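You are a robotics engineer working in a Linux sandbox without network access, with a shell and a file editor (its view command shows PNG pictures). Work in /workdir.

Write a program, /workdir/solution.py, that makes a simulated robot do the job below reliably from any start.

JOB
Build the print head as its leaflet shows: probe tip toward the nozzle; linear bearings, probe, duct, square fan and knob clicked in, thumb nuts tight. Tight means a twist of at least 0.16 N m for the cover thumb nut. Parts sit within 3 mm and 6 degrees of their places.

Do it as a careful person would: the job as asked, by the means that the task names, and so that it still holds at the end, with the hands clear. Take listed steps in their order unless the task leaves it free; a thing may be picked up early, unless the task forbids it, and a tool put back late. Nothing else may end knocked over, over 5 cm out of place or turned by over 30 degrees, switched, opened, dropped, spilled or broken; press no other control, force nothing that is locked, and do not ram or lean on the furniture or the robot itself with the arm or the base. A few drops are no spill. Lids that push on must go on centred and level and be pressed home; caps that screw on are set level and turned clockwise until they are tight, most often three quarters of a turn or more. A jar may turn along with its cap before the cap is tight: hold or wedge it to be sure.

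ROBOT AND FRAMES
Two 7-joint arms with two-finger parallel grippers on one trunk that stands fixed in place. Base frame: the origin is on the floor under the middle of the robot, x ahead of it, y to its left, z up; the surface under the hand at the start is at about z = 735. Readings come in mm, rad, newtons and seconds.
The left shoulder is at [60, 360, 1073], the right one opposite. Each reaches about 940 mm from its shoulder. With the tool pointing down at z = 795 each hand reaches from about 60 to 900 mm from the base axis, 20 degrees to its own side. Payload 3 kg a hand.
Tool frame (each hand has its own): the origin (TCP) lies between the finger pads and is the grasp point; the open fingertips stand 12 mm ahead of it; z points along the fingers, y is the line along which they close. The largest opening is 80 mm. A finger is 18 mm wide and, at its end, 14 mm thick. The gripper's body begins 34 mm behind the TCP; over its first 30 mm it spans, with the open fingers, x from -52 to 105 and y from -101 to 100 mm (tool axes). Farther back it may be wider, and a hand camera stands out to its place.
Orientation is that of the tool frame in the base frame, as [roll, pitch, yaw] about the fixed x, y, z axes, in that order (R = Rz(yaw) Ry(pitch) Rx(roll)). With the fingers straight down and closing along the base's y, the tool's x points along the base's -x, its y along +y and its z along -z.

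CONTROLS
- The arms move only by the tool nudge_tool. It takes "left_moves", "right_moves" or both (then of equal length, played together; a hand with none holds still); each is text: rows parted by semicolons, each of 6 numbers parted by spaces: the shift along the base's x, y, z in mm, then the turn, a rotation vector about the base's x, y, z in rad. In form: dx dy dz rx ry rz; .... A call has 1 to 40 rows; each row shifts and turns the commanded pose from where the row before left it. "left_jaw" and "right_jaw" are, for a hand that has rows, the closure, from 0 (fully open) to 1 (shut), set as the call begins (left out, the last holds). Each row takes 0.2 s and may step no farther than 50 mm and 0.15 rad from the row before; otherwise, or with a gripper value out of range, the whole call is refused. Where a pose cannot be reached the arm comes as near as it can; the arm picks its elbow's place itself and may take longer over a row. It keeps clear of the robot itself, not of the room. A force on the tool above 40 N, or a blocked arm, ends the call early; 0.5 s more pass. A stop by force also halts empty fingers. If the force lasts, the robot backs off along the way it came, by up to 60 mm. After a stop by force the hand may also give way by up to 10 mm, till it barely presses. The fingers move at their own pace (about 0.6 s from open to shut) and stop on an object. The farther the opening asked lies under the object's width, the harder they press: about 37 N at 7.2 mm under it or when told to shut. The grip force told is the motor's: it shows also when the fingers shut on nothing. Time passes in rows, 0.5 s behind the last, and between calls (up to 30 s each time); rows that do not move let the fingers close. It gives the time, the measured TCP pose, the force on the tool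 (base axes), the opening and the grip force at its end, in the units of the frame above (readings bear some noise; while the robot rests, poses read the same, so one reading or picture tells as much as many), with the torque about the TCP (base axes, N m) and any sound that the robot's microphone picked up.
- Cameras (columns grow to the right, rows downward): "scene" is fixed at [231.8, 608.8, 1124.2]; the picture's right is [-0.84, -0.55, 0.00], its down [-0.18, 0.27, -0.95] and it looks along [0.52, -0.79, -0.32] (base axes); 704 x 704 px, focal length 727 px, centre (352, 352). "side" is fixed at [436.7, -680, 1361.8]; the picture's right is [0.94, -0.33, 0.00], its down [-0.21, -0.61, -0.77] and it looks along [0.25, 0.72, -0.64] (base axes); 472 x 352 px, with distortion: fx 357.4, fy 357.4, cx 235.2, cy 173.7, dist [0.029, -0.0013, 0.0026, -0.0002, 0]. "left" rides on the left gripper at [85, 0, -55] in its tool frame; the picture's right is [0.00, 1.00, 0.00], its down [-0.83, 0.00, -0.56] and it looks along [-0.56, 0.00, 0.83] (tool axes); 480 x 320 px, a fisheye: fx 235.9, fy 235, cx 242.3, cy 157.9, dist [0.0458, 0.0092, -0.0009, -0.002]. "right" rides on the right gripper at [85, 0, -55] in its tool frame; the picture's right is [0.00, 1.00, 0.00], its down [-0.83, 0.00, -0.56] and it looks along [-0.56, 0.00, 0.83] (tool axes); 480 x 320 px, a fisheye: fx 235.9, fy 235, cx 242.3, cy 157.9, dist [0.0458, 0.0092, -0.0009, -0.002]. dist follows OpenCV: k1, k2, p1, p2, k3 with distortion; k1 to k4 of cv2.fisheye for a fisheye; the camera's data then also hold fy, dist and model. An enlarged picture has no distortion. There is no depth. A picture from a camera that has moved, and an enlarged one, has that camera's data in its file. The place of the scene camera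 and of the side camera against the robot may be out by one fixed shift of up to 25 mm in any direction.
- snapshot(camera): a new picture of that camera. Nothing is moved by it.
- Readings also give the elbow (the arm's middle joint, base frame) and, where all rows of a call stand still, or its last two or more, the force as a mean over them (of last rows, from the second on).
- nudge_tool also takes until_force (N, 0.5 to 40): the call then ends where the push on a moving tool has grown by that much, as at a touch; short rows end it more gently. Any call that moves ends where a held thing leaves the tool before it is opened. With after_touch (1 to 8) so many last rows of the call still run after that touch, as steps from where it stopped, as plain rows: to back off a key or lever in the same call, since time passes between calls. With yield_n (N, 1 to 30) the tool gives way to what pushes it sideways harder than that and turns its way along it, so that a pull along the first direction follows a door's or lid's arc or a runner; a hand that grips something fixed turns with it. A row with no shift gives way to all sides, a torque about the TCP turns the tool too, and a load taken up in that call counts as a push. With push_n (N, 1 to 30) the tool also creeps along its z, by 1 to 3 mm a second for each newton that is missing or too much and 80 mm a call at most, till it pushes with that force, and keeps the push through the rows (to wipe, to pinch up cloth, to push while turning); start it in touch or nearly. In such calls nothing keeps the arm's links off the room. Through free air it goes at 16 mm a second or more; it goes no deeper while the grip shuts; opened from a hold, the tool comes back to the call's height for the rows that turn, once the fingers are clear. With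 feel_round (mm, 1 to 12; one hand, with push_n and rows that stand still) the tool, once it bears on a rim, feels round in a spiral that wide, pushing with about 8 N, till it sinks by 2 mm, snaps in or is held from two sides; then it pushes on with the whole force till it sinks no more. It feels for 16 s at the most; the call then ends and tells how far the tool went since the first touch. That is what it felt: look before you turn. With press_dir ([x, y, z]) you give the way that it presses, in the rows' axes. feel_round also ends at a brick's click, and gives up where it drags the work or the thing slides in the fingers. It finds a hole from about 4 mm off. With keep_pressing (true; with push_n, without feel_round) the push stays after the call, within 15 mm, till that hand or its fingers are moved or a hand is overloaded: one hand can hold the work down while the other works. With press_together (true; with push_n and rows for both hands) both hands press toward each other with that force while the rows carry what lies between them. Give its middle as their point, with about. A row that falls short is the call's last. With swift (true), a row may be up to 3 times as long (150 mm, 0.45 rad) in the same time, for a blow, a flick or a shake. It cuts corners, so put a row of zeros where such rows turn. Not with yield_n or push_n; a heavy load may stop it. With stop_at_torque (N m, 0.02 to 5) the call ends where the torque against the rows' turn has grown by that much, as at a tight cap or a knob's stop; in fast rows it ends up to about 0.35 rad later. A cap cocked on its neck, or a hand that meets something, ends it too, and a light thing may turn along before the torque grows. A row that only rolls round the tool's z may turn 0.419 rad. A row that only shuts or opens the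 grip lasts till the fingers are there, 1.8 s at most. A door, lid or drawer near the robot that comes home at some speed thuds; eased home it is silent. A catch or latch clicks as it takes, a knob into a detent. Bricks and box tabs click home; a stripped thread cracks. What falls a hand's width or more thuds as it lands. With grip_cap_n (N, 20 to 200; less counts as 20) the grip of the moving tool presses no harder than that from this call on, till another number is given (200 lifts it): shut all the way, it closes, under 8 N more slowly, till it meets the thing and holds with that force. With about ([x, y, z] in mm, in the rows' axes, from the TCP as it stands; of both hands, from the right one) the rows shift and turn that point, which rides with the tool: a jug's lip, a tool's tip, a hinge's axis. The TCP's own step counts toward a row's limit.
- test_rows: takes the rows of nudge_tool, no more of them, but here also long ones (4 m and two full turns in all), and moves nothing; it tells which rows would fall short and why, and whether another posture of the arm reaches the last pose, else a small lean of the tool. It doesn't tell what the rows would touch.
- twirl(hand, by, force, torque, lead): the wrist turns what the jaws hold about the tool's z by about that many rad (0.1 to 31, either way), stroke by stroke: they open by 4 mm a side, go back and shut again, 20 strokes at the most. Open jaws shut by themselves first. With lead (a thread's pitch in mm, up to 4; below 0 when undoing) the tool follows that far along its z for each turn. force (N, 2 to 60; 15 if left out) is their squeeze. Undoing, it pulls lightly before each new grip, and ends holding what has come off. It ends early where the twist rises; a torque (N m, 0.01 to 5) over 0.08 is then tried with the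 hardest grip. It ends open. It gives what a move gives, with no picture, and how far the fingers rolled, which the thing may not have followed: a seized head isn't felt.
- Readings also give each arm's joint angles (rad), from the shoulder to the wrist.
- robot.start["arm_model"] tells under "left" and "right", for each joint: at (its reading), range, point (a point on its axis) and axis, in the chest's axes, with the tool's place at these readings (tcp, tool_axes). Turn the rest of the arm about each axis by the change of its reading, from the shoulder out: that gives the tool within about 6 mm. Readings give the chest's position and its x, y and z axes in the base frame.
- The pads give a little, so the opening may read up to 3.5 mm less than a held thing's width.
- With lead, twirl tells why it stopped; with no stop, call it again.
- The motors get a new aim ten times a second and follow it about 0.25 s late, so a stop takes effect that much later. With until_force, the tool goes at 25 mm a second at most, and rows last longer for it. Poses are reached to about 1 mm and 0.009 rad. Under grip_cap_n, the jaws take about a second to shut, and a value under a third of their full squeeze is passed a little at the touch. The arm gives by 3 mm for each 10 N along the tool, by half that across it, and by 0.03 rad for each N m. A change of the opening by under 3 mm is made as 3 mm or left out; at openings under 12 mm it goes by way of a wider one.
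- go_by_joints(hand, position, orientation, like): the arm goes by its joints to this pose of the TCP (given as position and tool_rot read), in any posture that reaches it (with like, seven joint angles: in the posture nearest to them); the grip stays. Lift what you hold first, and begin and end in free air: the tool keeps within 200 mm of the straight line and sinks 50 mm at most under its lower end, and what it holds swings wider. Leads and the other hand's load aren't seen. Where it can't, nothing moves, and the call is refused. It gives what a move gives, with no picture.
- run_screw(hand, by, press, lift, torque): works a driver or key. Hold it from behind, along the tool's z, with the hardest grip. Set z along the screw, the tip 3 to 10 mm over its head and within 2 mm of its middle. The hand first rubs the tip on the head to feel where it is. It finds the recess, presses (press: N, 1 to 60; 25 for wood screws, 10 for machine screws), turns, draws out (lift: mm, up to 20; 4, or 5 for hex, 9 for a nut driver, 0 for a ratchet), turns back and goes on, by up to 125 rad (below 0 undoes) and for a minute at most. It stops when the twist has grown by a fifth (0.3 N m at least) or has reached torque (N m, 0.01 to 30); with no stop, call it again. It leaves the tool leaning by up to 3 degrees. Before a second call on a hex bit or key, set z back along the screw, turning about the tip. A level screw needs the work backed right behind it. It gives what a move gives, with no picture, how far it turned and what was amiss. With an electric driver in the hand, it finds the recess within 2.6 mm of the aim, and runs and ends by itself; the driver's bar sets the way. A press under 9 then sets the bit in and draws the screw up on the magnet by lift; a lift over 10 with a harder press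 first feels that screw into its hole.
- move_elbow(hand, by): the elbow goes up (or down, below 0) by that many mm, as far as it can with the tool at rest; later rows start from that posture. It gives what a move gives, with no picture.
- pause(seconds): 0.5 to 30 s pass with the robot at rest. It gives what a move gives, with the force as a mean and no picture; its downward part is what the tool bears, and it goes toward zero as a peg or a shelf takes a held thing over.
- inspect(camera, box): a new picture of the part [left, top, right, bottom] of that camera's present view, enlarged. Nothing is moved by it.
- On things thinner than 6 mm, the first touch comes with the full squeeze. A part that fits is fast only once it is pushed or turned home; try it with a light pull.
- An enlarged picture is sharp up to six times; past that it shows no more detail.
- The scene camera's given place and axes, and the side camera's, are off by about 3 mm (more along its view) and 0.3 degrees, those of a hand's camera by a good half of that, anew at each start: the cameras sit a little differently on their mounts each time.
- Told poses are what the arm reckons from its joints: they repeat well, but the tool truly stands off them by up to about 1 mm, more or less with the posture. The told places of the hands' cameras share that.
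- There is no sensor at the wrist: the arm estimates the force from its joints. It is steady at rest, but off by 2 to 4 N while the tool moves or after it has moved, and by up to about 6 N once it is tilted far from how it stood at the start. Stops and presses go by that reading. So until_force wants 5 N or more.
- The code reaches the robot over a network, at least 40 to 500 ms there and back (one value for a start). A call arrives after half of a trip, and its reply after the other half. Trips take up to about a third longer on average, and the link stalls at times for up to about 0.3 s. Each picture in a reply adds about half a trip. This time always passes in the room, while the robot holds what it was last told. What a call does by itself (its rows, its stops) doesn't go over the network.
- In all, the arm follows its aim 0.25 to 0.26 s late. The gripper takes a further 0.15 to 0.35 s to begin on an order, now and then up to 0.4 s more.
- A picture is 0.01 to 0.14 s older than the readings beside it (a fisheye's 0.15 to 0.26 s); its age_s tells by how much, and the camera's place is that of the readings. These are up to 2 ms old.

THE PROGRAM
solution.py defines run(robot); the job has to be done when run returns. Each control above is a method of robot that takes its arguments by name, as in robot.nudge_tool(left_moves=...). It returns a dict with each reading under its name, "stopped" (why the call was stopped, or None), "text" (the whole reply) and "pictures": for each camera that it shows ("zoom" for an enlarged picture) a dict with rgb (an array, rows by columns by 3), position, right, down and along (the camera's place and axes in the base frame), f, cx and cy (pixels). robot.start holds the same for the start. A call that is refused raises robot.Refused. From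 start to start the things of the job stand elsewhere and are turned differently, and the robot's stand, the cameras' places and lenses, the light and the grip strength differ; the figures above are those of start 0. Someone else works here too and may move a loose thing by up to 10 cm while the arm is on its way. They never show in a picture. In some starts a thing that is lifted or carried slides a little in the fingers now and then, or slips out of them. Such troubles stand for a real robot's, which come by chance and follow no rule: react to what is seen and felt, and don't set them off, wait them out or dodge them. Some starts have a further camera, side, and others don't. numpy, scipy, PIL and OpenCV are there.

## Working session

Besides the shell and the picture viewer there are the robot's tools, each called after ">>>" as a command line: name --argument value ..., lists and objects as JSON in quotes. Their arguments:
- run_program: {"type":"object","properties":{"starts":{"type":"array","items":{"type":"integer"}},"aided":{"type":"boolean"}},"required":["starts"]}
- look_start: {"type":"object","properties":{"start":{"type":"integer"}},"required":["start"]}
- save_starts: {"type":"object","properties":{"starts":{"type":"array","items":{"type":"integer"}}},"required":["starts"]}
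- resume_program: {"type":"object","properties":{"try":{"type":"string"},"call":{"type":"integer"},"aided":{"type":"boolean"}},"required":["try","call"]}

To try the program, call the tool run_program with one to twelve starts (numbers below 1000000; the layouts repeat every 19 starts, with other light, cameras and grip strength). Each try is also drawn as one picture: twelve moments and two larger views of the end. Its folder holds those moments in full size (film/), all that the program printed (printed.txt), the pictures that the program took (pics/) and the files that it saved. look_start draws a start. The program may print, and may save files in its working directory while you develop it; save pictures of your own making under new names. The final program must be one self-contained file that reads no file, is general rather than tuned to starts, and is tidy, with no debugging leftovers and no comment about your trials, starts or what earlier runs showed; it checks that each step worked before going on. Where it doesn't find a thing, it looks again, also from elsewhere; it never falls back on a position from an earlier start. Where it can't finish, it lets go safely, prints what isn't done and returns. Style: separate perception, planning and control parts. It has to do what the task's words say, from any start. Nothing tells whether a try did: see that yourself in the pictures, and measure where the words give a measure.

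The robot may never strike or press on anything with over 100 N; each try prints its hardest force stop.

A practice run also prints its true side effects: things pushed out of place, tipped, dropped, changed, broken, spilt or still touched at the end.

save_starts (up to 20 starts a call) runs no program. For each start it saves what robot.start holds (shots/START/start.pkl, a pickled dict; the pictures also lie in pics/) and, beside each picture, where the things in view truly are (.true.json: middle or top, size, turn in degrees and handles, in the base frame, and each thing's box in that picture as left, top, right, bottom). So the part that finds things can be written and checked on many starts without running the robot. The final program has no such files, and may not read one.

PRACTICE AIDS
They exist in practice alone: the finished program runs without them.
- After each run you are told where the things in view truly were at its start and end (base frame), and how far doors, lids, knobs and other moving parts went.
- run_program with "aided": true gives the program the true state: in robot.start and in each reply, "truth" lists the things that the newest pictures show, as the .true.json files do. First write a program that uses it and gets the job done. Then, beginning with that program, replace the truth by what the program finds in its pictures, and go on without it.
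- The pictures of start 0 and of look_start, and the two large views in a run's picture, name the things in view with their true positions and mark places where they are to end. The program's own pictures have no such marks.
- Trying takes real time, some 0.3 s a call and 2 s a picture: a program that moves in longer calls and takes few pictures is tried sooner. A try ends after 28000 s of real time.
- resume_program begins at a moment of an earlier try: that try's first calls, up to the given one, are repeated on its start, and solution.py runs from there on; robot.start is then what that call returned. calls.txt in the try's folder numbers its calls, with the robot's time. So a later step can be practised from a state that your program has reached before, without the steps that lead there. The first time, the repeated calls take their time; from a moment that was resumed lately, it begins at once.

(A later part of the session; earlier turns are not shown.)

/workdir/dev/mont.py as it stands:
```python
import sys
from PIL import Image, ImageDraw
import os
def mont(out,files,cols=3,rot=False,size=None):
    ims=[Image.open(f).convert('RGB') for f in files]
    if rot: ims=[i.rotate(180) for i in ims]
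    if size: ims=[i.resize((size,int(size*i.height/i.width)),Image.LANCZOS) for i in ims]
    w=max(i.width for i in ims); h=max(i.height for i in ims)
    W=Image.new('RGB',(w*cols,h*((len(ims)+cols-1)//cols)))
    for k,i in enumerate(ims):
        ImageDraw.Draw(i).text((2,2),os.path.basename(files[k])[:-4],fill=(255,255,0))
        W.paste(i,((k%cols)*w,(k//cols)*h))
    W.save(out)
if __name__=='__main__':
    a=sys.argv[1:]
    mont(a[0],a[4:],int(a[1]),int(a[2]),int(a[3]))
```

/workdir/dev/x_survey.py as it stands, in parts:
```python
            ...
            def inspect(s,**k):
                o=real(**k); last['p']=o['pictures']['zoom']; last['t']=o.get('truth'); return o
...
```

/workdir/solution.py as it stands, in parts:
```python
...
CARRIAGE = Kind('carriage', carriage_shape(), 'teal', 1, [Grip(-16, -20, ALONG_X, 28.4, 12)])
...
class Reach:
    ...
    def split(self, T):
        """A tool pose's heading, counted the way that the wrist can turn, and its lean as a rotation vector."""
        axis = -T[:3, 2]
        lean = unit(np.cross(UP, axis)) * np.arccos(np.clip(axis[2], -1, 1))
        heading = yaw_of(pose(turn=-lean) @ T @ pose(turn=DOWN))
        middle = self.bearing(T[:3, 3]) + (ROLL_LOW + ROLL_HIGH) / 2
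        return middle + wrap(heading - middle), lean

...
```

>>> run_program --starts '[14,7]' --aided true

```text
start 14: the program ran to its end; ended at 572 s after 318 calls; force stops 0; side effects: none; picture: runs/013_start14/film.png
truly, at the start (base frame, mm): head carriage middle [553.0, -1.0, 767.0], turned 85.0 degrees; extruder motor middle [515.0, 274.0, 763.0], turned -41.0 degrees; extruder body middle [621.0, 179.0, 744.0], turned 11.0 degrees; drive gear middle [347.0, 142.0, 742.0], turned 32.0 degrees; idler wheel middle [480.0, 154.0, 740.0], turned 11.0 degrees; extruder cover middle [377.0, 248.0, 738.0], turned 119.0 degrees; hot end middle [641.0, -149.0, 743.0], turned -20.0 degrees; round blower middle [563.0, -296.0, 742.0], turned 146.0 degrees; cover thumb nut middle [532.0, 123.0, 741.0], turned -81.0 degrees; cover thumb nut middle [435.0, -142.0, 741.0], turned -179.0 degrees; feed knob middle [494.0, -128.0, 740.0], turned -161.0 degrees; square fan middle [414.0, 97.0, 740.0], turned -163.0 degrees; air duct middle [424.0, -28.0, 746.0], turned -126.0 degrees; bed probe middle [683.0, -270.0, 741.0], turned -43.0 degrees; linear bearing middle [402.0, 26.0, 742.0], turned -70.0 degrees; linear bearing middle [497.0, -172.0, 742.0], turned 16.0 degrees
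truly, at the end (base frame, mm): head carriage middle [558.0, -4.0, 767.0], turned 82.0 degrees; extruder motor middle [535.0, -9.0, 769.0], turned -98.0 degrees; extruder body middle [534.0, -9.0, 774.0], turned -98.0 degrees; drive gear middle [535.0, -9.0, 774.0], turned 72.0 degrees; idler wheel middle [532.0, -26.0, 776.0], turned 1.0 degrees; extruder cover middle [534.0, -9.0, 786.0], turned 82.0 degrees; hot end middle [588.0, -24.0, 773.0], turned 82.0 degrees; round blower middle [593.0, 26.0, 748.0], turned 82.0 degrees; cover thumb nut middle [529.0, -50.0, 799.0], turned -35.0 degrees; cover thumb nut middle [541.0, 33.0, 799.0], turned -162.0 degrees; feed knob middle [535.0, -9.0, 796.0], turned 132.0 degrees; square fan middle [414.0, 97.0, 740.0], turned -163.0 degrees; air duct middle [625.0, 0.0, 753.0], turned 83.0 degrees; bed probe middle [586.0, -60.0, 755.0], turned 82.0 degrees; linear bearing middle [490.0, -33.0, 748.0], turned -98.0 degrees; linear bearing middle [498.0, 27.0, 748.0], turned 83.0 degrees
les: [-1.728, -0.794, 2.395, 1.869, 0.778, 0.801, -3.529]
left_elbow: [156.8, 104.1, 1251.1]
right_position: [350.1, -569.4, 1043.5]
right_tool_rot: [3.14, 0.0, 2.04]
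right_force: [-2.2, -0.2, -0.9]
right_mean force: [-2.16, -0.21, -0.92]
right_momen
 after: car [ 0.96 -0.67 -0.1 ] [-0.  -0.  -1.4] part [-0.21  0.14  1.63] [-2.4  2.  -0. ] 0.82
 truth [-0.06  0.06  3.  ] [  -0.   -0. -117.]
== thumb nut left False 0.0 call 276
 seen 0.73 2nd [-0.18  0.26 -1.1 ] [-0. -0. -0.] scores 0.73 0.70
 touched False miss [0.19 0.26 0.2 ] [-0.  -0.2  0.1] width 21.2 of 22
 car [ 1.2  -0.97  0.21] [-0.2 -0.  -0.1] | [-0.92  0.1  -0.23] [-0.1  0.1  0.1] | [0.05 0.04 0.06] [ 0. -0.  0.] 0.83
 hand [-0.18  0.04 -0.19] [0.1 1.3 0. ] | free [-0.2   0.04 -0.2 ] [0.1 1.4 0. ] 0.72 0.72 w 21.2
  hover at [ 0.17  0.01 12.62] [ 0.3 -0.2 -0. ] F [0.6 0.2 1. ] False []
  down at [-0.01 -0.6   3.72] [ 0.3 -0.2 -0. ] F [0.7 0.1 1.3] True []
  twirl at [ 1.18 -1.08  3.81] [   3.8   -0.9 -150.7] F [0.  0.1 0.6] False []
time_s: 530.6
left_position: [539.0, 30.5, 807.4]
left_tool_rot: [3.114, -0.023, -0.478]
left_force: [0.0, 0.1, 0.6]
left_mean force: [0.1, 0.21, 0.49]
left_moment: [-0.07, -0.03, -0.03]
left_grip_width: 33.2
left_gripper_force: 0.1
left_joint angles: [-1.742, -0.735, 2.347, 2.051, 0.88, 0.7, -3.597]
left_elbow: [162.1, 119.0, 1268.0]
right_position: [350.2, -569.4, 1043.4]
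right_tool_rot: [3.14, 0.0, 2.04]
right_force: [-3.2, -1.7, 1.5]
right_mean force: [-3.25, -1.69, 1.54]
right_moment: [0.48
 after: car [-0.01  0.13 -0.51] [0.  0.  1.2] part [-0.2  -0.22  0.87] [-3.1 -1.  -0. ] 0.84
 truth [ 0.27 -0.02  3.  ] [  0.   0. 116.]
== knob right False 0.0 call 295
 seen 0.98 2nd [-0.08 -0.   -0.31] [ 0. -0. -0.] scores 0.98 0.62
 touched False miss [-0.76  0.75  0.19] [-0.1  0.1  0.1] width 23.0 of 24
 car [-0.51  0.16 -0.04] [-0.  -0.2 -2.2] | [0.08 0.07 0.12] [-0.1 -0.1  0. ] | [0.06 0.06 0.06] [ 0.  0. -0.] 0.85
 hand [ 0.04 -0.05  0.47] [ 0.2 -1.2  0. ] | free [-0.2  -0.04  0.65] [ 0.2 -1.3  0. ] 0.95 0.96 w 23.0
  hover at [0.07 0.08 9.23] [ 0.1 -0.2  0.2] F [-3.1  0.1  1.5] False []
  down at [-0.23  0.96  0.34] [-0.2  0.3  0.2] F [-2.4 -1.3  2.2] True []
  press at [-0.25  1.53 -1.86] [-0.5  0.5  0.3] F [-3.3  1.1  1.2] True ['snap']
 after: car [ 1.26 -0.34  0.25] [ 0.   0.  -0.2] part [ 0.23 -0.14 -0.6 ] [ 0.  -0.6 -0. ] 0.93
 truth [-0.15  0.08 -0.2 ] [ 0.  0. 50.]
== square fan right False 0.0 call 316
TROUBLE the right hand fell short
real 851.1092505455017

start 7: the program ran to its end; ended at 370 s after 242 calls; force stops 0; side effects: none; picture: runs/013_start7/film.png
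truly, at the start (base frame, mm): head carriage middle [479.0, -29.0, 767.0], turned 5.0 degrees; extruder motor middle [641.0, 35.0, 763.0], turned 63.0 degrees; extruder body middle [700.0, 138.0, 744.0], turned -121.0 degrees; drive gear middle [654.0, -25.0, 742.0], turned -126.0 degrees; idler wheel middle [596.0, -259.0, 740.0], turned -28.0 degrees; extruder cover middle [423.0, 143.0, 738.0], turned -48.0 degrees; hot end middle [447.0, -417.0, 743.0], turned 6.0 degrees; round blower middle [441.0, -291.0, 742.0], turned -79.0 degrees; cover thumb nut middle [601.0, -53.0, 741.0], turned 171.0 degrees; cover thumb nut middle [346.0, 105.0, 741.0], turned -29.0 degrees; feed knob middle [476.0, -142.0, 740.0], turned -179.0 degrees; square fan middle [513.0, -217.0, 740.0], turned -54.0 degrees; air duct middle [334.0, -147.0, 746.0], turned -111.0 degrees; bed probe middle [304.0, -56.0, 741.0], turned 1.0 degrees; linear bearing middle [282.0, -345.0, 742.0], turned 88.0 degrees; linear bearing middle [432.0, -361.0, 742.0], turned 177.0 degrees
truly, at the end (base frame, mm): head carriage middle [483.0, -31.0, 767.0], turned 5.0 degrees; extruder motor middle [473.0, -10.0, 769.0], turned 95.0 degrees; extruder body middle [473.0, -10.0, 774.0], turned 5.0 degrees; drive gear middle [473.0, -10.0, 774.0], turned -105.0 degrees; idler wheel middle [456.0, -11.0, 776.0], turned 13.0 degrees; extruder cover middle [423.0, 143.0, 738.0], turned -48.0 degrees; hot end middle [470.0, -65.0, 773.0], turned 5.0 degrees; round blower middle [520.0, -60.0, 748.0], turned 5.0 degrees; cover thumb nut middle [601.0, -53.0, 741.0], turned 171.0 degrees; cover thumb nut middle [346.0, 105.0, 741.0], turned -29.0 degrees; feed knob middle [476.0, -142.0, 740.0], turned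 -179.0 degrees; square fan middle [513.0, -217.0, 740.0], turned -54.0 degrees; air duct middle [502.0, -96.0, 753.0], turned 5.0 degrees; bed probe middle [435.0, -72.0, 755.0], turned 5.0 degrees; linear bearing middle [439.0, 28.0, 748.0], turned 6.0 degrees; linear bearing middle [499.0, 33.0, 748.0], turned -175.0 degrees
 [ 0.  -0.1 -0.1] | free [-0.8   0.02  0.69] [ 0.   0.1 -0.1] 0.93 0.93 w 4.3
  hover at [-0.03  0.19 11.6 ] [ 0.  -0.  -0.4] F [-0.4  1.6 -1.7] False []
  down at [0.26 0.12 0.2 ] [-0.  -0.   0.1] F [0.  1.9 0.8] True []
 after: car [-0.04 -0.35 -0.17] [0. 0. 0.] part [-0.09  0.01  0.21] [0.3 0.  0. ] 0.97
 truth [-0.13 -0.21 -0.45] [ 0.  0. 90.]
== extruder body left False 0.0 call 177
 seen 0.89 2nd [-0.03 -0.02 -0.39] [-0. -0. -0.] scores 0.90 0.86
 touched False miss [-0.57 -0.32  0.31] [ 0.   0.1 -0.2] width 36.9 of 38
 car [ 0.23 -0.16 -0.03] [0.2 0.  0.1] | [-0.02  0.01  0.08] [ 0.  -0.1 -0. ] | [-0.04  0.02  0.03] [-0.1 -0.  -0. ] 0.93
 hand [ 0.52 -0.04  0.07] [-0.2 -0.2  0.5] | free [ 0.53 -0.05  0.07] [-0.2 -0.2  0.5] 0.83 0.82 w 36.9
  hover at [-0.46 -0.04 36.46] [-0.2 -0.   0.3] F [1.4 0.8 1.6] False []
  down at [ 0.61 -0.22 -0.74] [-0.1 -0.  -0.2] F [-0.7  3.1 11.4] False []
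 after: car [ 0.69 -0.18 -0.09] [-0.1 -0.  -0.1] part [ 0.33  0.08 -0.29] [0.3 0.2 0. ] 0.88
 truth [-0.13 -0.21  0.25] [0. 0. 0.]
== idler wheel right False 0.0 call 199
 seen 0.98 2nd [-0.09  0.06  0.26] [ 0. -0.  0.] scores 0.98 0.98
 touched False miss [0.05 0.03 0.56] [-0.  -0.1  0.1] width 14.9 of 16
 car [0.14 0.26 0.49] [ 0.  -0.1 -0. ] | [-0.08 -0.03  0.07] [-0.   0.1 -0.1] | [-0.03 -0.09  0.03] [-0.1  0.  -0.1] 0.89
 hand [ 0.36  0.02 -0.08] [-0. -0. -0.] | free [ 0.54  0.02 -0.21] [-0.   0.1 -0. ] 1.00 1.00 w 14.9
  hover at [ 0.11  0.1  13.34] [-0.3  0.1 -0.3] F [-0.9 -1.2  2. ] False []
  down at [ 0.64 -0.38 -0.85] [ 0.   0.5 -0.3] F [-0.8 -0.4  2.1] True []
 after: car [ 0.39 -0.21  0.02] [-0.1  0.  -0.1] part [ 0.31 -0.23 -0.61] [-0.1 -0.4  0. ] 0.96
 truth [ 0.75 -0.81 -0.45] [0. 0. 8.]
== drive gear right False 0.0 call 220
 seen 0.90 2nd [-0.05 -0.07  0.2 ] [-0.  0.  0.] scores 0.90 0.91
 touched False miss [0.12 0.27 0.2 ] [ 0.1 -0.1  0.2] width 13.0 of 14
 car [0.1  0.41 0.08] [0.1 0.  0.2] | [-0.02 -0.15  0.13] [-0.1  0.  -0.1] | [ 0.11 -0.13 -0.11] [-0.  -0.1 -0. ] 0.92
 hand [ 0.61 -0.01 -0.57] [ 0.1  0.5 -0. ] | free [ 0.94 -0.02 -0.79] [ 0.1  0.3 -0. ] 0.80 0.80 w 13.0
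  hover at [-0.22 -0.13 33.81] [-0.1 -0.2 -0.1] F [-0.3  0.1  2.4] False []
  down at [0.28 0.39 0.21] [ 0.  -0.2  0.1] F [-0.7  0.2  2.4] True []
 after: car [ 0.36 -0.51 -0.01] [-0.1  0.  -0.1] part [ 0.47  0.22 -0.02] [-0.8  1.  -0. ] 0.54
 truth [-0.13 -0.21  0.15] [  -0.   -0. -110.]
== cover right False 0.0 call 241
TROUBLE the right hand fell short
real 405.0346112251282
```

```bash
cd /workdir; grep -E "twirl" -B2 -A1 runs/013_start14/calls2.txt | cut -c1-560; tail -n 3 runs/013_start14/calls2.txt | cut -c1-500;  tail -n 3 runs/013_start7/calls2.txt | cut -c1-500; grep -E "^==|down at|press|truth|after" runs/013_start14/printed.txt | cut -c1-120
```

```text
271 t380 nudge_tool {'left_moves': 4} [529.8, -53.1, 817.3] F [-0.2, 0.0, 0.1] M [-0.06, -0.09, 0.17] w 21.6 38.0 | 
272 t382 nudge_tool {'until_force': 12, 'left_moves': 13} [530.4, -53.8, 812.6] F [-0.2, 0.7, 0.3] M [-0.06, 0.0, 0.18] w 21.6 38.0 | stopped in row 9 (left hand)
273 t445 twirl {'hand': 'left', 'by': 25, 'force': 30, 'torque': 0.22, 'lead': 0.8} [529.5, -52.0, 814.4] F [0.8, -1.2, -0.4] M [-0.07, 0.02, 0.09] w 34.2 0.0 | fingers rolled: 16.93 strokes: 6
274 t446 nudge_tool {'left_moves': 4} [529.0, -51.7, 862.9] F [-0.1, -0.5, -0.6] M [-0.06, 0.06, -0.16] w 34.2 0.1 | 
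--
290 t465 nudge_tool {'left_moves': 4} [539.1, 31.8, 816.2] F [0.6, 0.2, 1.0] M [-0.11, 0.14, 0.23] w 21.2 38.1 | 
291 t468 nudge_tool {'until_force': 12, 'left_moves': 13} [538.5, 31.6, 807.3] F [0.7, 0.1, 1.3] M [-0.06, 0.04, 0.05] w 21.2 38.0 | stopped in row 11 (left hand)
292 t531 twirl {'hand': 'left', 'by': 25, 'force': 30, 'torque': 0.22, 'lead': 0.8} [539.0, 30.5, 807.4] F [0.0, 0.1, 0.6] M [-0.07, -0.03, -0.03] w 33.2 0.1 | fingers rolled: 18.326 strokes: 7
293 t532 nudge_tool {'left_moves': 4} [539.1, 31.6, 856.9] F [0.2, -0.4, -0.1] M [-0.01, 0.1, -0.03] w 33.2 0.0 | 
316 inspect right
317 t571 nudge_tool {'right_jaw': 0.0, 'right_moves': 10} [457.5, 105.0, 857.6] F [-3.6, -0.6, 1.4] M [0.25, -0.34, 0.01] w 80.0 0.0 | 
318 t572 nudge_tool {'right_moves': 1} [457.3, 104.7, 857.1] F [-3.3, -1.9, 1.4] M [0.34, -0.29, -0.02] w 80.0 0.1 | 
240 t368 nudge_tool {'right_jaw': 0.0, 'right_moves': 1} [473.2, -10.2, 855.7] F [0.2, -1.7, 0.7] M [0.14, 0.11, 0.08] w 79.7 0.1 | 
241 inspect right
242 t370 nudge_tool {'right_jaw': 0.0, 'right_moves': 7} [459.4, 70.5, 858.0] F [0.3, 0.1, 0.5] M [-0.07, 0.23, -0.09] w 79.7 0.0 | 
== probe right False 0.0 call 21
  down at [-0.07 -0.35  2.58] [ 0.1 -0.   0.1] F [-1.1 -2.1 -1.2] False []
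  pressed [1.14 1.42 0.41] ['snap']
 after: car [ 0.92 -1.58  0.05] [ 0.1  0.1 -0.4] part [-0.08  0.1   0.23] [-0.1 -0.1 -0.1] 0.88
 truth [-0.09  0.41  0.05] [0. 0. 0.]
== bearing right False 0.0 call 45
  down at [ 0.35 -0.33 -0.74] [-0.2  0.3  0.2] F [-2.8 -1.5  1.5] True ['snap']
 after: car [ 0.66  0.06 -0.55] [-0.  -0.1  0.2] part [-0.01  0.48 -1.05] [-0.7 -0.   0.3] 1.00
 truth [-0.63 -0.13 -0.45] [  0.   0. 180.]
== bearing right False 0.0 call 66
  down at [ 0.58 -0.15  0.23] [0.3 0.1 0.4] F [-0.6 -1.6  1.7] True []
  press at [ 1.65 -0.77 -0.28] [-0.  -0.2  0.2] F [-1.6 -0.8  3. ] True ['snap']
 after: car [-0.38 -0.2   0.56] [-0.   0.  -0.2] part [-0.04  0.54 -0.89] [-0.7  0.2  0.6] 0.99
 truth [-0.42  0.12 -0.45] [0. 0. 1.]
== duct left True 0.0 call 86
  down at [-0.78 -0.7   1.1 ] [-0.1 -0.1  0.3] F [-1.2 -1.5  1. ] True []
  press at [-1.28 -2.01 -0.23] [-0.4 -0.5  0.4] F [-0.1 -1.1  3. ] True ['snap']
 after: car [-0.88  0.34 -0.09] [-0.  -0.  -0.4] part [-0.07 -1.92  0.12] [ 0.1 -0.   0.9] 0.89
 truth [-1.23 -0.08  0.55] [0. 0. 1.]
== blower right True 0.0 call 108
  down at [-0.28 -0.01  7.62] [ 0.1 -0.2  0.3] F [-3.6 -0.5  0.9] False []
 after: car [-0.05 -0.2   0.08] [-0.1 -0.   0.1] part [-0.11  0.03 -0.52] [-0.1 -0.3  0.5] 0.75
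 truth [ 0.09  0.11 -0.35] [0. 0. 0.]
== hot end right False 0.0 call 130
  down at [ 0.19 -0.82  1.6 ] [-0.4  0.1 -0.1] F [-2.4 -2.   1.2] True []
 after: car [-0.54  0.08  0.29] [ 0.  0. -0.] part [-0.22  0.51  0.41] [-1.5  0.1 -0. ] 0.82
 truth [-0.23  0.46  2.  ] [0. 0. 0.]
== motor left False 0.0 call 150
  down at [ 0.46  0.16 -0.08] [ 0.1 -0.  -0.2] F [ 0.5  0.  -0.2] True []
 after: car [-0.63 -0.1  -0.1 ] [-0.  -0.1  0.3] part [ 0.05 -0.06  0.17] [ 0.1 -0.1 -0.5] 0.92
 truth [-0.89 -0.69 -0.45] [  0.   0. 179.]
== extruder body left True 0.0 call 170
  down at [-0.34 -0.2   0.46] [ 0.1 -0.   0.1] F [-0.8  0.   0.1] True []
 after: car [-0.81  0.09  0.9 ] [-0.  -0.  -0.1] part [0.65 0.13 0.04] [ 0.3 -0.3  0.1] 0.89
 truth [ 0.11 -0.61  0.25] [  0.   0. 180.]
== idler wheel left False 0.0 call 190
  down at [ 0.88  0.37 -0.76] [0.1 0.1 0.1] F [-2.1  0.1 11.5] False []
 after: car [0.37 0.1  0.04] [-0.  -0.  -0.1] part [ 0.41 -0.37  1.07] [-3.3  0.8 -0. ] 0.83
 truth [-0.91 -1.18 -0.45] [  0.   0. -81.]
== drive gear right False 0.0 call 212
  down at [ 0.13 -0.15  0.15] [-0.1 -0.2  0.2] F [-5.4 -2.2 10.8] False []
 after: car [0.52 0.22 0.21] [0.  0.1 0.1] part [-0.22 -0.13  0.17] [ 0.   0.8 -0. ] 0.60
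 truth [ 0.11 -0.61  0.15] [  0.   0. -10.]
== cover right True 0.0 call 233
  down at [ 0.08 -0.62 -0.46] [ 0.2  0.1 -0.3] F [-2.2 -1.4 -0.4] True []
 after: car [ 0.07 -0.36 -0.35] [-0.  -0.1 -0.2] part [ 0.08 -0.29  0.17] [ 0.1 -0.1 -0.1] 1.00
 truth [ 0.02  0.39 -0.05] [0. 0. 0.]
== thumb nut left False 0.0 call 254
  down at [0.03 0.79 7.42] [0.1 0.  0.1] F [-0.2  0.7  0.3] True []
 after: car [ 0.96 -0.67 -0.1 ] [-0.  -0.  -1.4] part [-0.21  0.14  1.63] [-2.4  2.  -0. ] 0.82
 truth [-0.06  0.06  3.  ] [  -0.   -0. -117.]
== thumb nut left False 0.0 call 276
  down at [-0.01 -0.6   3.72] [ 0.3 -0.2 -0. ] F [0.7 0.1 1.3] True []
 after: car [-0.01  0.13 -0.51] [0.  0.  1.2] part [-0.2  -0.22  0.87] [-3.1 -1.  -0. ] 0.84
 truth [ 0.27 -0.02  3.  ] [  0.   0. 116.]
== knob right False 0.0 call 295
  down at [-0.23  0.96  0.34] [-0.2  0.3  0.2] F [-2.4 -1.3  2.2] True []
  press at [-0.25  1.53 -1.86] [-0.5  0.5  0.3] F [-3.3  1.1  1.2] True ['snap']
 after: car [ 1.26 -0.34  0.25] [ 0.   0.  -0.2] part [ 0.23 -0.14 -0.6 ] [ 0.  -0.6 -0. ] 0.93
 truth [-0.15  0.08 -0.2 ] [ 0.  0. 50.]
== square fan right False 0.0 call 316
```

View /workdir/runs/013_start14/film.png

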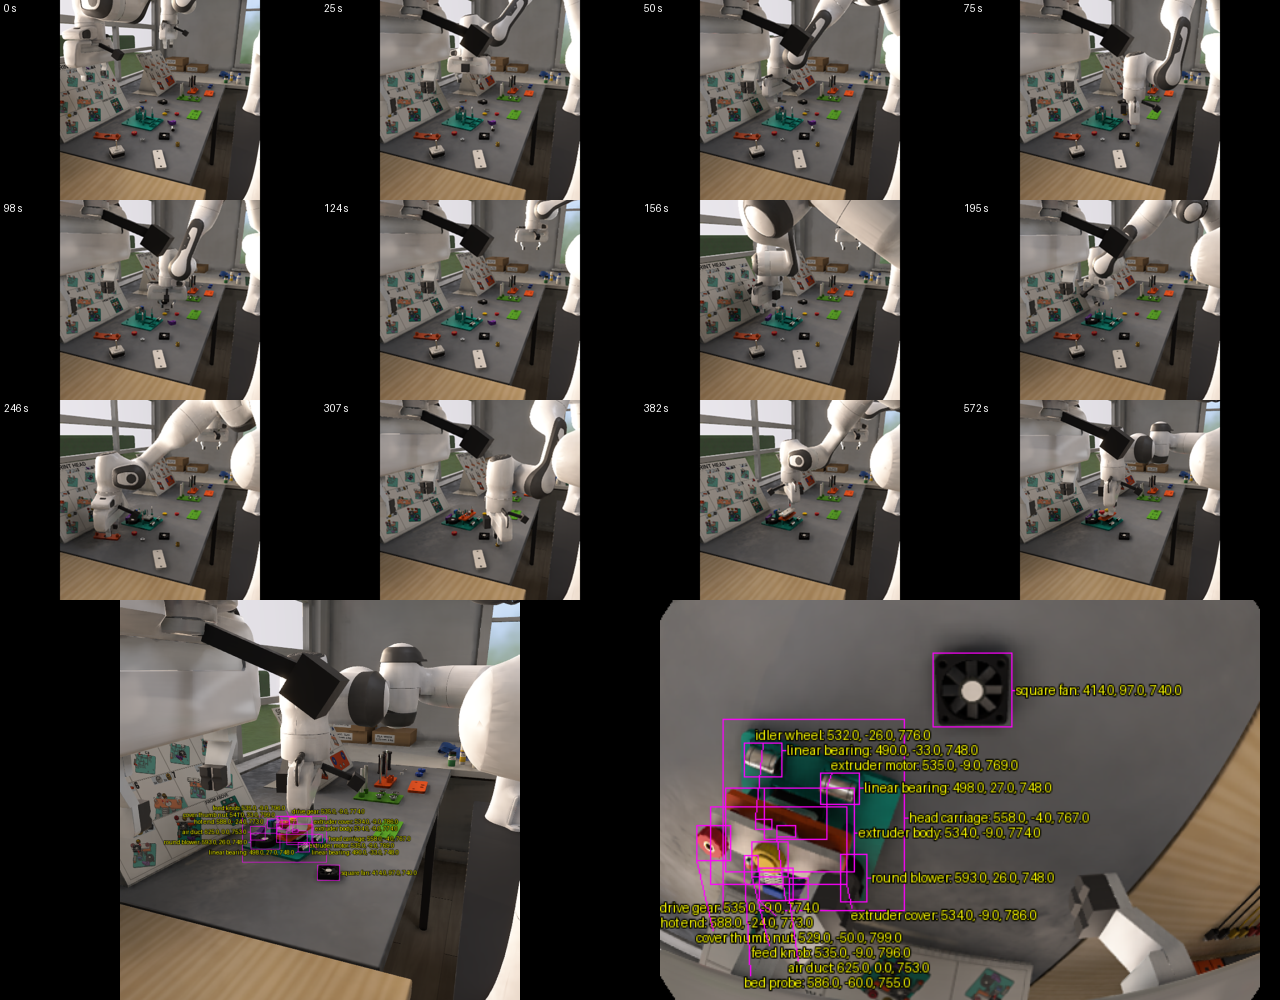

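```bash
cd /workdir && R=runs/013_start14 && grep -A3 "== extruder body" $R/printed.txt | cut -c1-160; python3 dev/mont.py pics/m.png 3 0 520 $R/v*extruder_body_high.jpg $R/v*extruder_body_low.jpg $R/v*idler_wheel_after.jpg $R/v*hot_end_after.jpg $R/v*thumb_nut_after.jpg
```

```text
== extruder body left True 0.0 call 170
 seen 0.82 2nd [ 0.46  0.24 -0.95] [ 0.  -0.  -0.1] scores 0.83 0.83
 touched False miss [-0.06  0.57 -0.15] [ 0.1 -0.1  0.3] width 36.8 of 38
 car [0.03 0.04 0.  ] [ 0. -0. -0.] | [-0.14  0.2  -0.92] [ 0.   0.1 -0. ] | [ 0.02  0.02 -0.07] [-0.1 -0.  -0. ] 0.86
```

View /workdir/pics/m.png

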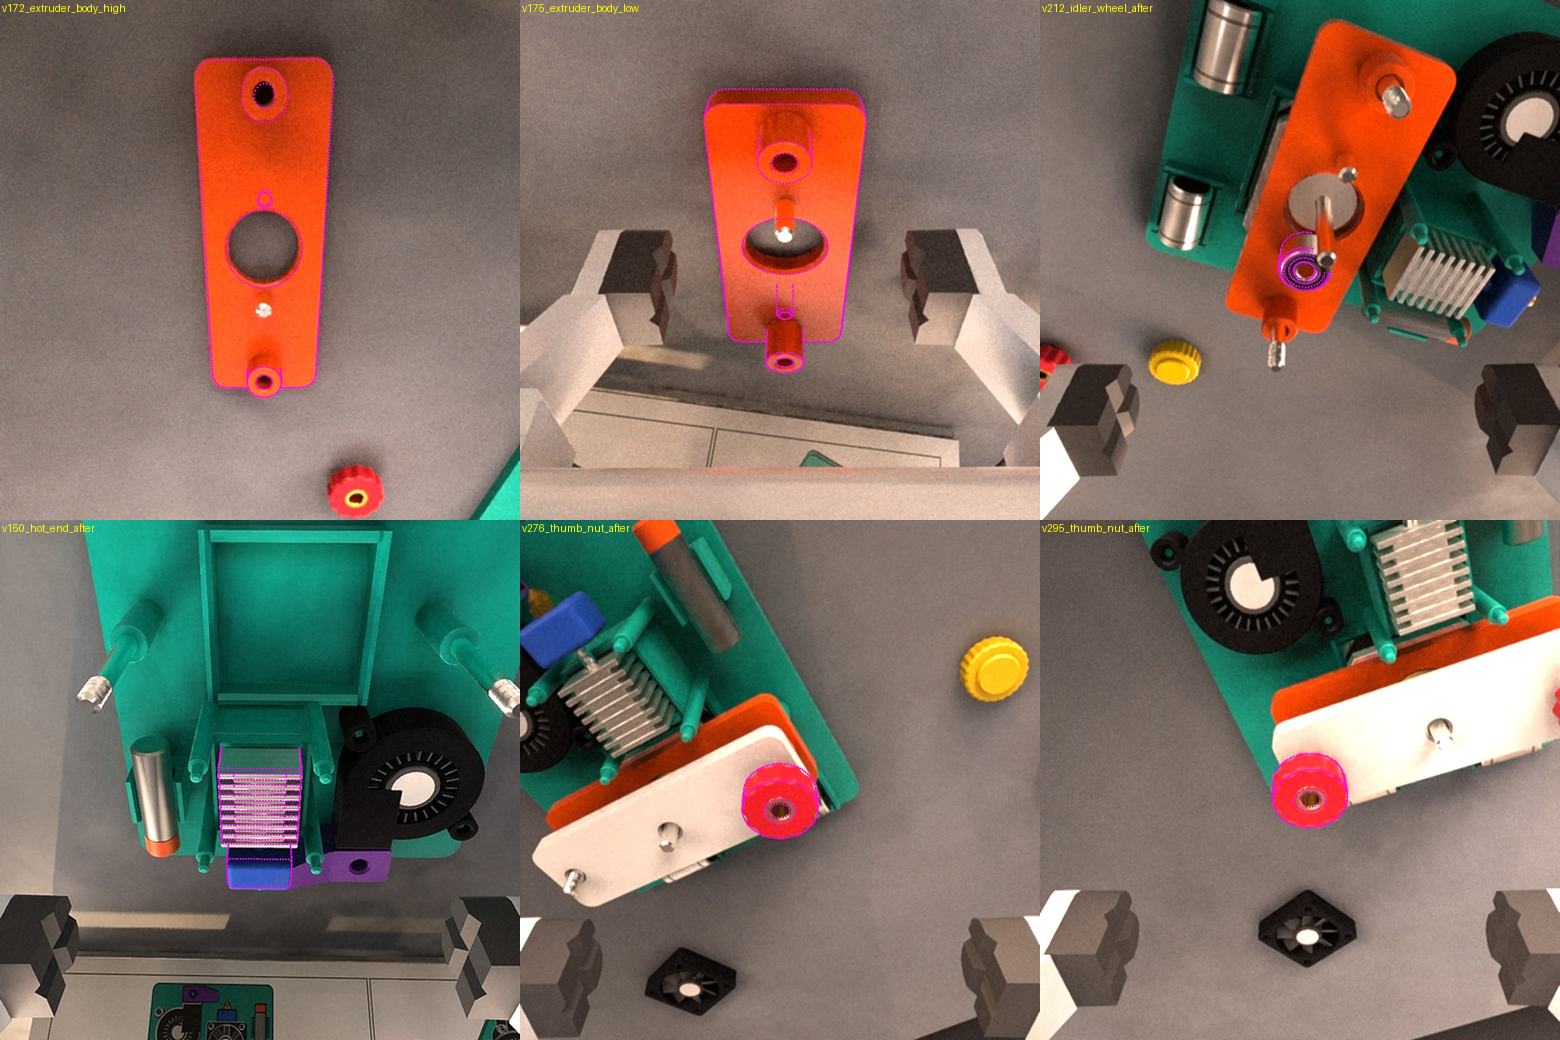

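```bash
cd /workdir
cat > dev/x_nut.py <<'E'
def run(robot):
    def tell(o):
        print({k:v for k,v in o.items() if k not in('text','pictures','truth') and not k.startswith(('right','chest'))})
        print([l for l in o['text'].split('\n') if not l.startswith(('left','right','time_s','chest'))])
    tell(robot.start) if 'text' in robot.start else None
    for k in range(2):
        tell(robot.twirl(hand='left',by=25,force=30,torque=0.22,lead=0.8))
    o=robot.inspect(camera='left',box=[180,100,300,220])
    o=robot.inspect(camera='scene',box=[250,330,450,530])
E
cp dev/x_nut.py solution.py
```

```text
(no output)
```

>>> resume_program --try "013_start14" --call 292 --aided true

```text
start 14: the program ran to its end; ended at 656 s after 4 calls; force stops 0; side effects: none; picture: runs/014_start14/film.png
truly, at the start (base frame, mm): head carriage middle [553.0, -1.0, 767.0], turned 85.0 degrees; extruder motor middle [515.0, 274.0, 763.0], turned -41.0 degrees; extruder body middle [621.0, 179.0, 744.0], turned 11.0 degrees; drive gear middle [347.0, 142.0, 742.0], turned 32.0 degrees; idler wheel middle [480.0, 154.0, 740.0], turned 11.0 degrees; extruder cover middle [377.0, 248.0, 738.0], turned 119.0 degrees; hot end middle [641.0, -149.0, 743.0], turned -20.0 degrees; round blower middle [563.0, -296.0, 742.0], turned 146.0 degrees; cover thumb nut middle [532.0, 123.0, 741.0], turned -81.0 degrees; cover thumb nut middle [435.0, -142.0, 741.0], turned -179.0 degrees; feed knob middle [494.0, -128.0, 740.0], turned -161.0 degrees; square fan middle [414.0, 97.0, 740.0], turned -163.0 degrees; air duct middle [424.0, -28.0, 746.0], turned -126.0 degrees; bed probe middle [683.0, -270.0, 741.0], turned -43.0 degrees; linear bearing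 middle [402.0, 26.0, 742.0], turned -70.0 degrees; linear bearing middle [497.0, -172.0, 742.0], turned 16.0 degrees
truly, at the end (base frame, mm): head carriage middle [579.0, 21.0, 767.0], turned 130.0 degrees; extruder motor middle [568.0, 0.0, 769.0], turned -50.0 degrees; extruder body middle [568.0, 0.0, 774.0], turned -50.0 degrees; drive gear middle [568.0, 0.0, 774.0], turned 121.0 degrees; idler wheel middle [582.0, -11.0, 776.0], turned 52.0 degrees; extruder cover middle [568.0, 0.0, 786.0], turned 130.0 degrees; hot end middle [615.0, 30.0, 773.0], turned 130.0 degrees; round blower middle [580.0, 68.0, 748.0], turned 130.0 degrees; cover thumb nut middle [594.0, -32.0, 799.0], turned 13.0 degrees; cover thumb nut middle [540.0, 33.0, 796.0], turned -159.0 degrees; feed knob middle [494.0, -128.0, 740.0], turned -161.0 degrees; square fan middle [412.0, 135.0, 740.0], turned -141.0 degrees; air duct middle [621.0, 73.0, 753.0], turned 131.0 degrees; bed probe middle [639.0, 5.0, 755.0], turned 130.0 degrees; linear bearing middle [555.0, -49.0, 748.0], turned -50.0 degrees; linear bearing middle [517.0, -3.0, 748.0], turned 131.0 degrees
76, 0.13404, 0.07487, 2.11063, -0.01152, 0.8978, 0.23649], 'range': [[-2.86234, 2.86234], [-1.72788, 1.72788], [-2.86234, 2.86234], [0.10472, 3.03687], [-2.86234, 2.86234], [-0.57596, 3.12414], [-3.64774, 2.07694]], 'point': [[60.0, 360.0, 0.0], [60.0, 360.0, 0.0], [101.7, 353.5, 313.2], [181.4, 334.9, 302.2], [523.5, 253.8, 127.2], [523.5, 253.8, 127.2], [609.0, 233.2, 20.1]], 'axis': [[0.0, 0.0, -1.0], [0.1531, 0.9882, 0.0], [-0.1321, 0.0205, -0.991], [0.226, 0.9741, -0.01], [-0.76, 0.1827, 0.6237], [0.233, 0.9725, -0.001], [0.0007, 0.0008, 1.0]], 'slides': [False, False, False, False, False, False, False], 'tcp': [608.9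, 233.1, -79.9], 'tool_axes': [[-1.0, -0.0014, 0.0007], [-0.0014, 1.0, -0.0008], [-0.0007, -0.0008, -1.0]]}, 'right': {'at': [0.02461, -0.17174, 0.06423, 2.29424, 0.01274, 1.01945, 0.08186], 'range': [[-2.86234, 2.86234], [-1.72788, 1.72788], [-2.86234, 2.86234], [0.10472, 3.03687], [-2.86234, 2.86234], [-0.57596, 3.12414], [-3.64774, 2.07694]], 'point': [[60.0, -360.0, 0.0], [60.0, -360.0, 0.0], [6.0, -361.3, 311.4], [87.0, -354.0, 325.4], [455.9, -323.0, 194.2], [455.9, -323.0, 194.2], [543.5, -315.9, 87.2]], 'axis': [[0.0, 0.0, 1.0], [-0.0246, 0.9997, 0.0], [-0.1708, -0.0042, 0.9853], [-0.0878, 0.9961, -0.011], [0.8486, 0.069, -0.5245], [-0.0811, 0.9967, -0.0002], [-0.0008, -0.0002, -1.0]], 'slides': [False, False, False, False, False, False, False], 'tcp': [543.4, -315.9, -12.8], 'tool_axes': [[-1.0, 0.0007, 0.0008], [0.0007, 1.0, -0.0002], [-0.0008, -0.0002, -1.0]]}}}
['fingers rolled: 18.326', 'strokes: 7']
{'stopped': None, 'time_s': 591.8, 'left_position': [539.8, 31.3, 806.2], 'left_tool_rot': [3.11, -0.021, -0.484], 'left_force': [-0.8, -0.7, 0.4], 'left_mean force': [-0.78, -0.57, 0.45], 'left_moment': [-0.09, -0.01, 0.08], 'left_grip_width': 34.2, 'left_gripper_force': 0.1, 'left_joint angles': [-1.735, -0.747, 2.335, 2.046, 0.901, 0.712, -3.616], 'left_elbow': [161.1, 115.9, 1266.0], 'fingers rolled': 15.708, 'strokes': 6}
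['fingers rolled: 15.708', 'strokes: 6']
{'stopped': None, 'time_s': 655.5, 'left_position': [539.3, 32.2, 806.8], 'left_tool_rot': [3.105, -0.011, -0.485], 'left_force': [-0.1, -0.1, 0.8], 'left_mean force': [0.07, -0.06, 0.58], 'left_moment': [-0.11, 0.06, -0.08], 'left_grip_width': 33.2, 'left_gripper_force': 0.1, 'left_joint angles': [-1.728, -0.754, 2.321, 2.04, 0.909, 0.737, -3.625], 'left_elbow': [160.2, 114.9, 1265.1], 'fingers rolled': 15.708, 'strokes': 6}
['fingers rolled: 15.708', 'strokes: 6']
```

```bash
cd /workdir
cat > dev/x_nut.py <<'E'
def run(robot):
    def rows(n,dz=0,rz=0): return '; '.join(['0 0 %.4f 0 0 %.4f'%(dz/n,rz/n)]*n)
    def truth():
        t=robot.inspect(camera='scene',box=[100,300,500,700])['truth']
        print('  T',[(e['name'][:9],e['centre'],e['yaw']) for e in t if e['name'] in('head carriage','cover thumb nut')])
    def f(o): return '%.2f/%.0f%s'%(o['left_moment'][2],o['left_force'][2],(' '+o['heard'] if o.get('heard') else '')+(' STOP' if o['stopped'] else ''))
    import numpy as np
    from scipy.spatial.transform import Rotation as R
    o=robot.start; r=o['left_tool_rot']
    fix=(R.from_euler('xyz',[np.pi,0,r[2]])*R.from_euler('xyz',r).inv()).as_rotvec()
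    o=robot.nudge_tool(left_moves='0 0 0 %.4f %.4f %.4f'%tuple(fix)); print(o['left_position'],o['left_tool_rot'])
    truth()
    for k in range(10):
        o=robot.nudge_tool(left_moves=rows(8,0,3.0))
        o=robot.nudge_tool(left_moves=rows(1),left_jaw=1.0); print(k,o['left_position'],o['left_tool_rot'],o['left_grip_width'],o['left_joint angles'][6],f(o))
        o=robot.nudge_tool(left_moves=rows(2,-4.5)); out=[f(o)]
        for j in range(6):
            o=robot.nudge_tool(left_moves=rows(2,-0.06,-0.5)); out.append(f(o))
        print('  ',' '.join(out),o['left_position'])
        o=robot.nudge_tool(left_moves=rows(1,4.5))
        o=robot.nudge_tool(left_moves=rows(1),left_jaw=0.6)
        truth()
E
cp dev/x_nut.py solution.py
```

```text
(no output)
```

>>> resume_program --try "013_start14" --call 292 --aided true

```text
start 14: the program ran to its end; ended at 652 s after 122 calls; force stops 0; side effects: none; picture: runs/015_start14/film.png
truly, at the start (base frame, mm): head carriage middle [553.0, -1.0, 767.0], turned 85.0 degrees; extruder motor middle [515.0, 274.0, 763.0], turned -41.0 degrees; extruder body middle [621.0, 179.0, 744.0], turned 11.0 degrees; drive gear middle [347.0, 142.0, 742.0], turned 32.0 degrees; idler wheel middle [480.0, 154.0, 740.0], turned 11.0 degrees; extruder cover middle [377.0, 248.0, 738.0], turned 119.0 degrees; hot end middle [641.0, -149.0, 743.0], turned -20.0 degrees; round blower middle [563.0, -296.0, 742.0], turned 146.0 degrees; cover thumb nut middle [532.0, 123.0, 741.0], turned -81.0 degrees; cover thumb nut middle [435.0, -142.0, 741.0], turned -179.0 degrees; feed knob middle [494.0, -128.0, 740.0], turned -161.0 degrees; square fan middle [414.0, 97.0, 740.0], turned -163.0 degrees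; air duct middle [424.0, -28.0, 746.0], turned -126.0 degrees; bed probe middle [683.0, -270.0, 741.0], turned -43.0 degrees; linear bearing middle [402.0, 26.0, 742.0], turned -70.0 degrees; linear bearing middle [497.0, -172.0, 742.0], turned 16.0 degrees
truly, at the end (base frame, mm): head carriage middle [503.0, 48.0, 767.0], turned -56.0 degrees; extruder motor middle [517.0, 66.0, 769.0], turned 124.0 degrees; extruder body middle [517.0, 66.0, 774.0], turned 124.0 degrees; extruder cover middle [517.0, 66.0, 786.0], turned -56.0 degrees; hot end middle [467.0, 42.0, 773.0], turned -56.0 degrees; round blower middle [497.0, 1.0, 748.0], turned -56.0 degrees; cover thumb nut middle [494.0, 101.0, 799.0], turned -173.0 degrees; cover thumb nut middle [541.0, 32.0, 796.0], turned -5.0 degrees; feed knob middle [494.0, -128.0, 740.0], turned -161.0 degrees; square fan middle [412.0, 127.0, 740.0], turned -138.0 degrees; air duct middle [456.0, 0.0, 753.0], turned -55.0 degrees; bed probe middle [445.0, 70.0, 755.0], turned -56.0 degrees; linear bearing middle [534.0, 114.0, 748.0], turned 124.0 degrees; linear bearing middle [568.0, 65.0, 748.0], turned -55.0 degrees; print head leaflet middle [810.0, 62.0, 868.0], turned -96.0 degrees; grooved rest middle [355.0, -180.0, 739.0], turned -90.0 degrees
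] 21.6 -0.728 0.06/-1
   0.06/11 0.07/12 0.09/12 0.06/12 -0.06/11 -0.12/11 0.01/11 [539.9, 30.9, 807.5]
  T [('head carr', [557.0, -5.0, 767.0], 82.0), ('cover thu', [528.0, -51.0, 799.0], -35.0), ('cover thu', [540.0, 32.0, 798.0], -146.0)]
2 [539.4, 31.0, 807.4] [-3.138, 0.0, 2.522] 21.2 -0.728 0.03/-0
   0.03/12 -0.19/11 -0.03/12 -0.06/10 -0.04/10 -0.04/8 0.08/8 [539.8, 30.7, 807.3]
  T [('head carr', [557.0, -4.0, 767.0], 82.0), ('cover thu', [528.0, -51.0, 799.0], -35.0), ('cover thu', [539.0, 33.0, 797.0], 44.0)]
3 [539.2, 31.0, 807.6] [-3.137, -0.002, 2.526] 21.2 -0.728 0.10/-1
   0.11/8 0.12/9 -0.03/9 0.07/9 0.19/9 0.03/10 0.10/9 [539.9, 31.1, 807.5]
  T [('head carr', [557.0, -5.0, 767.0], 82.0), ('cover thu', [528.0, -51.0, 799.0], -35.0), ('cover thu', [540.0, 32.0, 797.0], -128.0)]
4 [539.0, 30.7, 808.1] [-3.14, -0.002, 2.529] 21.6 -0.723 0.02/-0
   0.02/9 -0.06/12 0.04/12 0.05/10 -0.07/11 -0.09/7 0.09/9 [540.2, 29.9, 807.7]
  T [('head carr', [557.0, -4.0, 767.0], 82.0), ('cover thu', [528.0, -51.0, 799.0], -35.0), ('cover thu', [540.0, 32.0, 797.0], 60.0)]
5 [538.7, 30.5, 807.3] [-3.138, 0.0, 2.532] 21.6 -0.721 -0.02/-1
   -0.03/9 0.02/10 -0.01/10 0.11/9 -0.10/9 0.10/10 -0.03/10 [539.4, 30.5, 807.2]
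  T [('head carr', [557.0, -4.0, 767.0], 82.0), ('cover thu', [529.0, -51.0, 799.0], -35.0), ('cover thu', [540.0, 32.0, 796.0], -112.0)]
6 [538.7, 31.3, 807.7] [-3.138, -0.002, 2.532] 21.2 -0.726 0.08/0
   0.09/10 -0.04/9 0.10/10 0.21/9 0.16/8 0.22/8 0.16/8 [540.2, 30.3, 807.4]
  T [('head carr', [515.0, 0.0, 767.0], 19.0), ('cover thu', [460.0, 5.0, 799.0], -98.0), ('cover thu', [539.0, 32.0, 796.0], 81.0)]
7 [539.2, 31.3, 807.9] [-3.136, -0.002, 2.536] 21.4 -0.723 -0.06/-1
   -0.08/9 0.17/13 0.32/10 0.23/11 0.23/10 0.37/9 0.22/11 [541.3, 30.1, 808.5]
  T [('head carr', [537.0, 72.0, 767.0], -118.0), ('cover thu', [580.0, 106.0, 799.0], 125.0), ('cover thu', [541.0, 32.0, 796.0], -66.0)]
8 [539.5, 30.8, 807.9] [-3.138, -0.004, 2.531] 21.4 -0.726 -0.06/-0
   -0.07/9 0.29/11 0.30/11 0.10/11 0.31/10 0.15/11 0.38/10 [540.7, 30.2, 808.5]
  T [('head carr', [563.0, -1.0, 767.0], 92.0), ('cover thu', [543.0, -51.0, 799.0], -25.0), ('cover thu', [539.0, 32.0, 796.0], 144.0)]
9 [539.2, 30.5, 808.7] [-3.138, -0.002, 2.539] 21.2 -0.724 0.17/0
   0.17/12 0.27/10 0.25/11 0.32/10 0.16/10 0.40/12 0.16/9 [540.6, 30.7, 808.6]
  T [('head carr', [503.0, 48.0, 767.0], -56.0), ('cover thu', [494.0, 101.0, 799.0], -173.0), ('cover thu', [541.0, 32.0, 796.0], -5.0)]
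```

```bash
cd /workdir
head -n 3 runs/015_start14/calls.txt; tail -n 2 runs/015_start14/calls.txt
cat > dev/x_nut.py <<'E'
def run(robot):
    def rows(n,dz=0,rz=0): return '; '.join(['0 0 %.4f 0 0 %.4f'%(dz/n,rz/n)]*n)
    def truth():
        t=robot.inspect(camera='scene',box=[100,300,500,700])['truth']
        print('  T',[(e['name'][:9],e['centre'],e['yaw']) for e in t if e['name'] in('head carriage','cover thumb nut')])
    def f(o): return '%.2f/%.0f%s'%(o['left_moment'][2],o['left_force'][2],(' '+o['heard'] if o.get('heard') else '')+(' STOP' if o['stopped'] else ''))
    truth()
    for k,(cap,push) in enumerate(((20,7),(200,8),(200,11),(200,11))):
        o=robot.nudge_tool(left_moves=rows(8,0,1.2))
        o=robot.nudge_tool(left_moves=rows(1),left_jaw=1.0,grip_cap_n=cap); print(k,o['left_position'],o['left_grip_width'],o['left_gripper_force'],f(o))
        o=robot.nudge_tool(left_moves=rows(2,-push)); out=[f(o)]; print(o['left_position'])
        for j in range(12):
            o=robot.nudge_tool(left_moves=rows(1,0,-0.1)); out.append(f(o))
            if j==5: truth()
        o=robot.pause(seconds=2); out.append('P'+f(o)); print(o['left_position'],o['left_grip_width'])
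        o=robot.nudge_tool(left_moves=rows(1,push)); out.append('U'+f(o))
        o=robot.nudge_tool(left_moves=rows(1),left_jaw=0.6); out.append('O'+f(o))
        print('  ',' '.join(out),o['left_position'])
        truth()
E
cp dev/x_nut.py solution.py
```

```text
1 2.4 s nudge_tool
2 4.5 s nudge_tool
3 4.6 s inspect
413 652.2 s nudge_tool
414 652.3 s inspect
```

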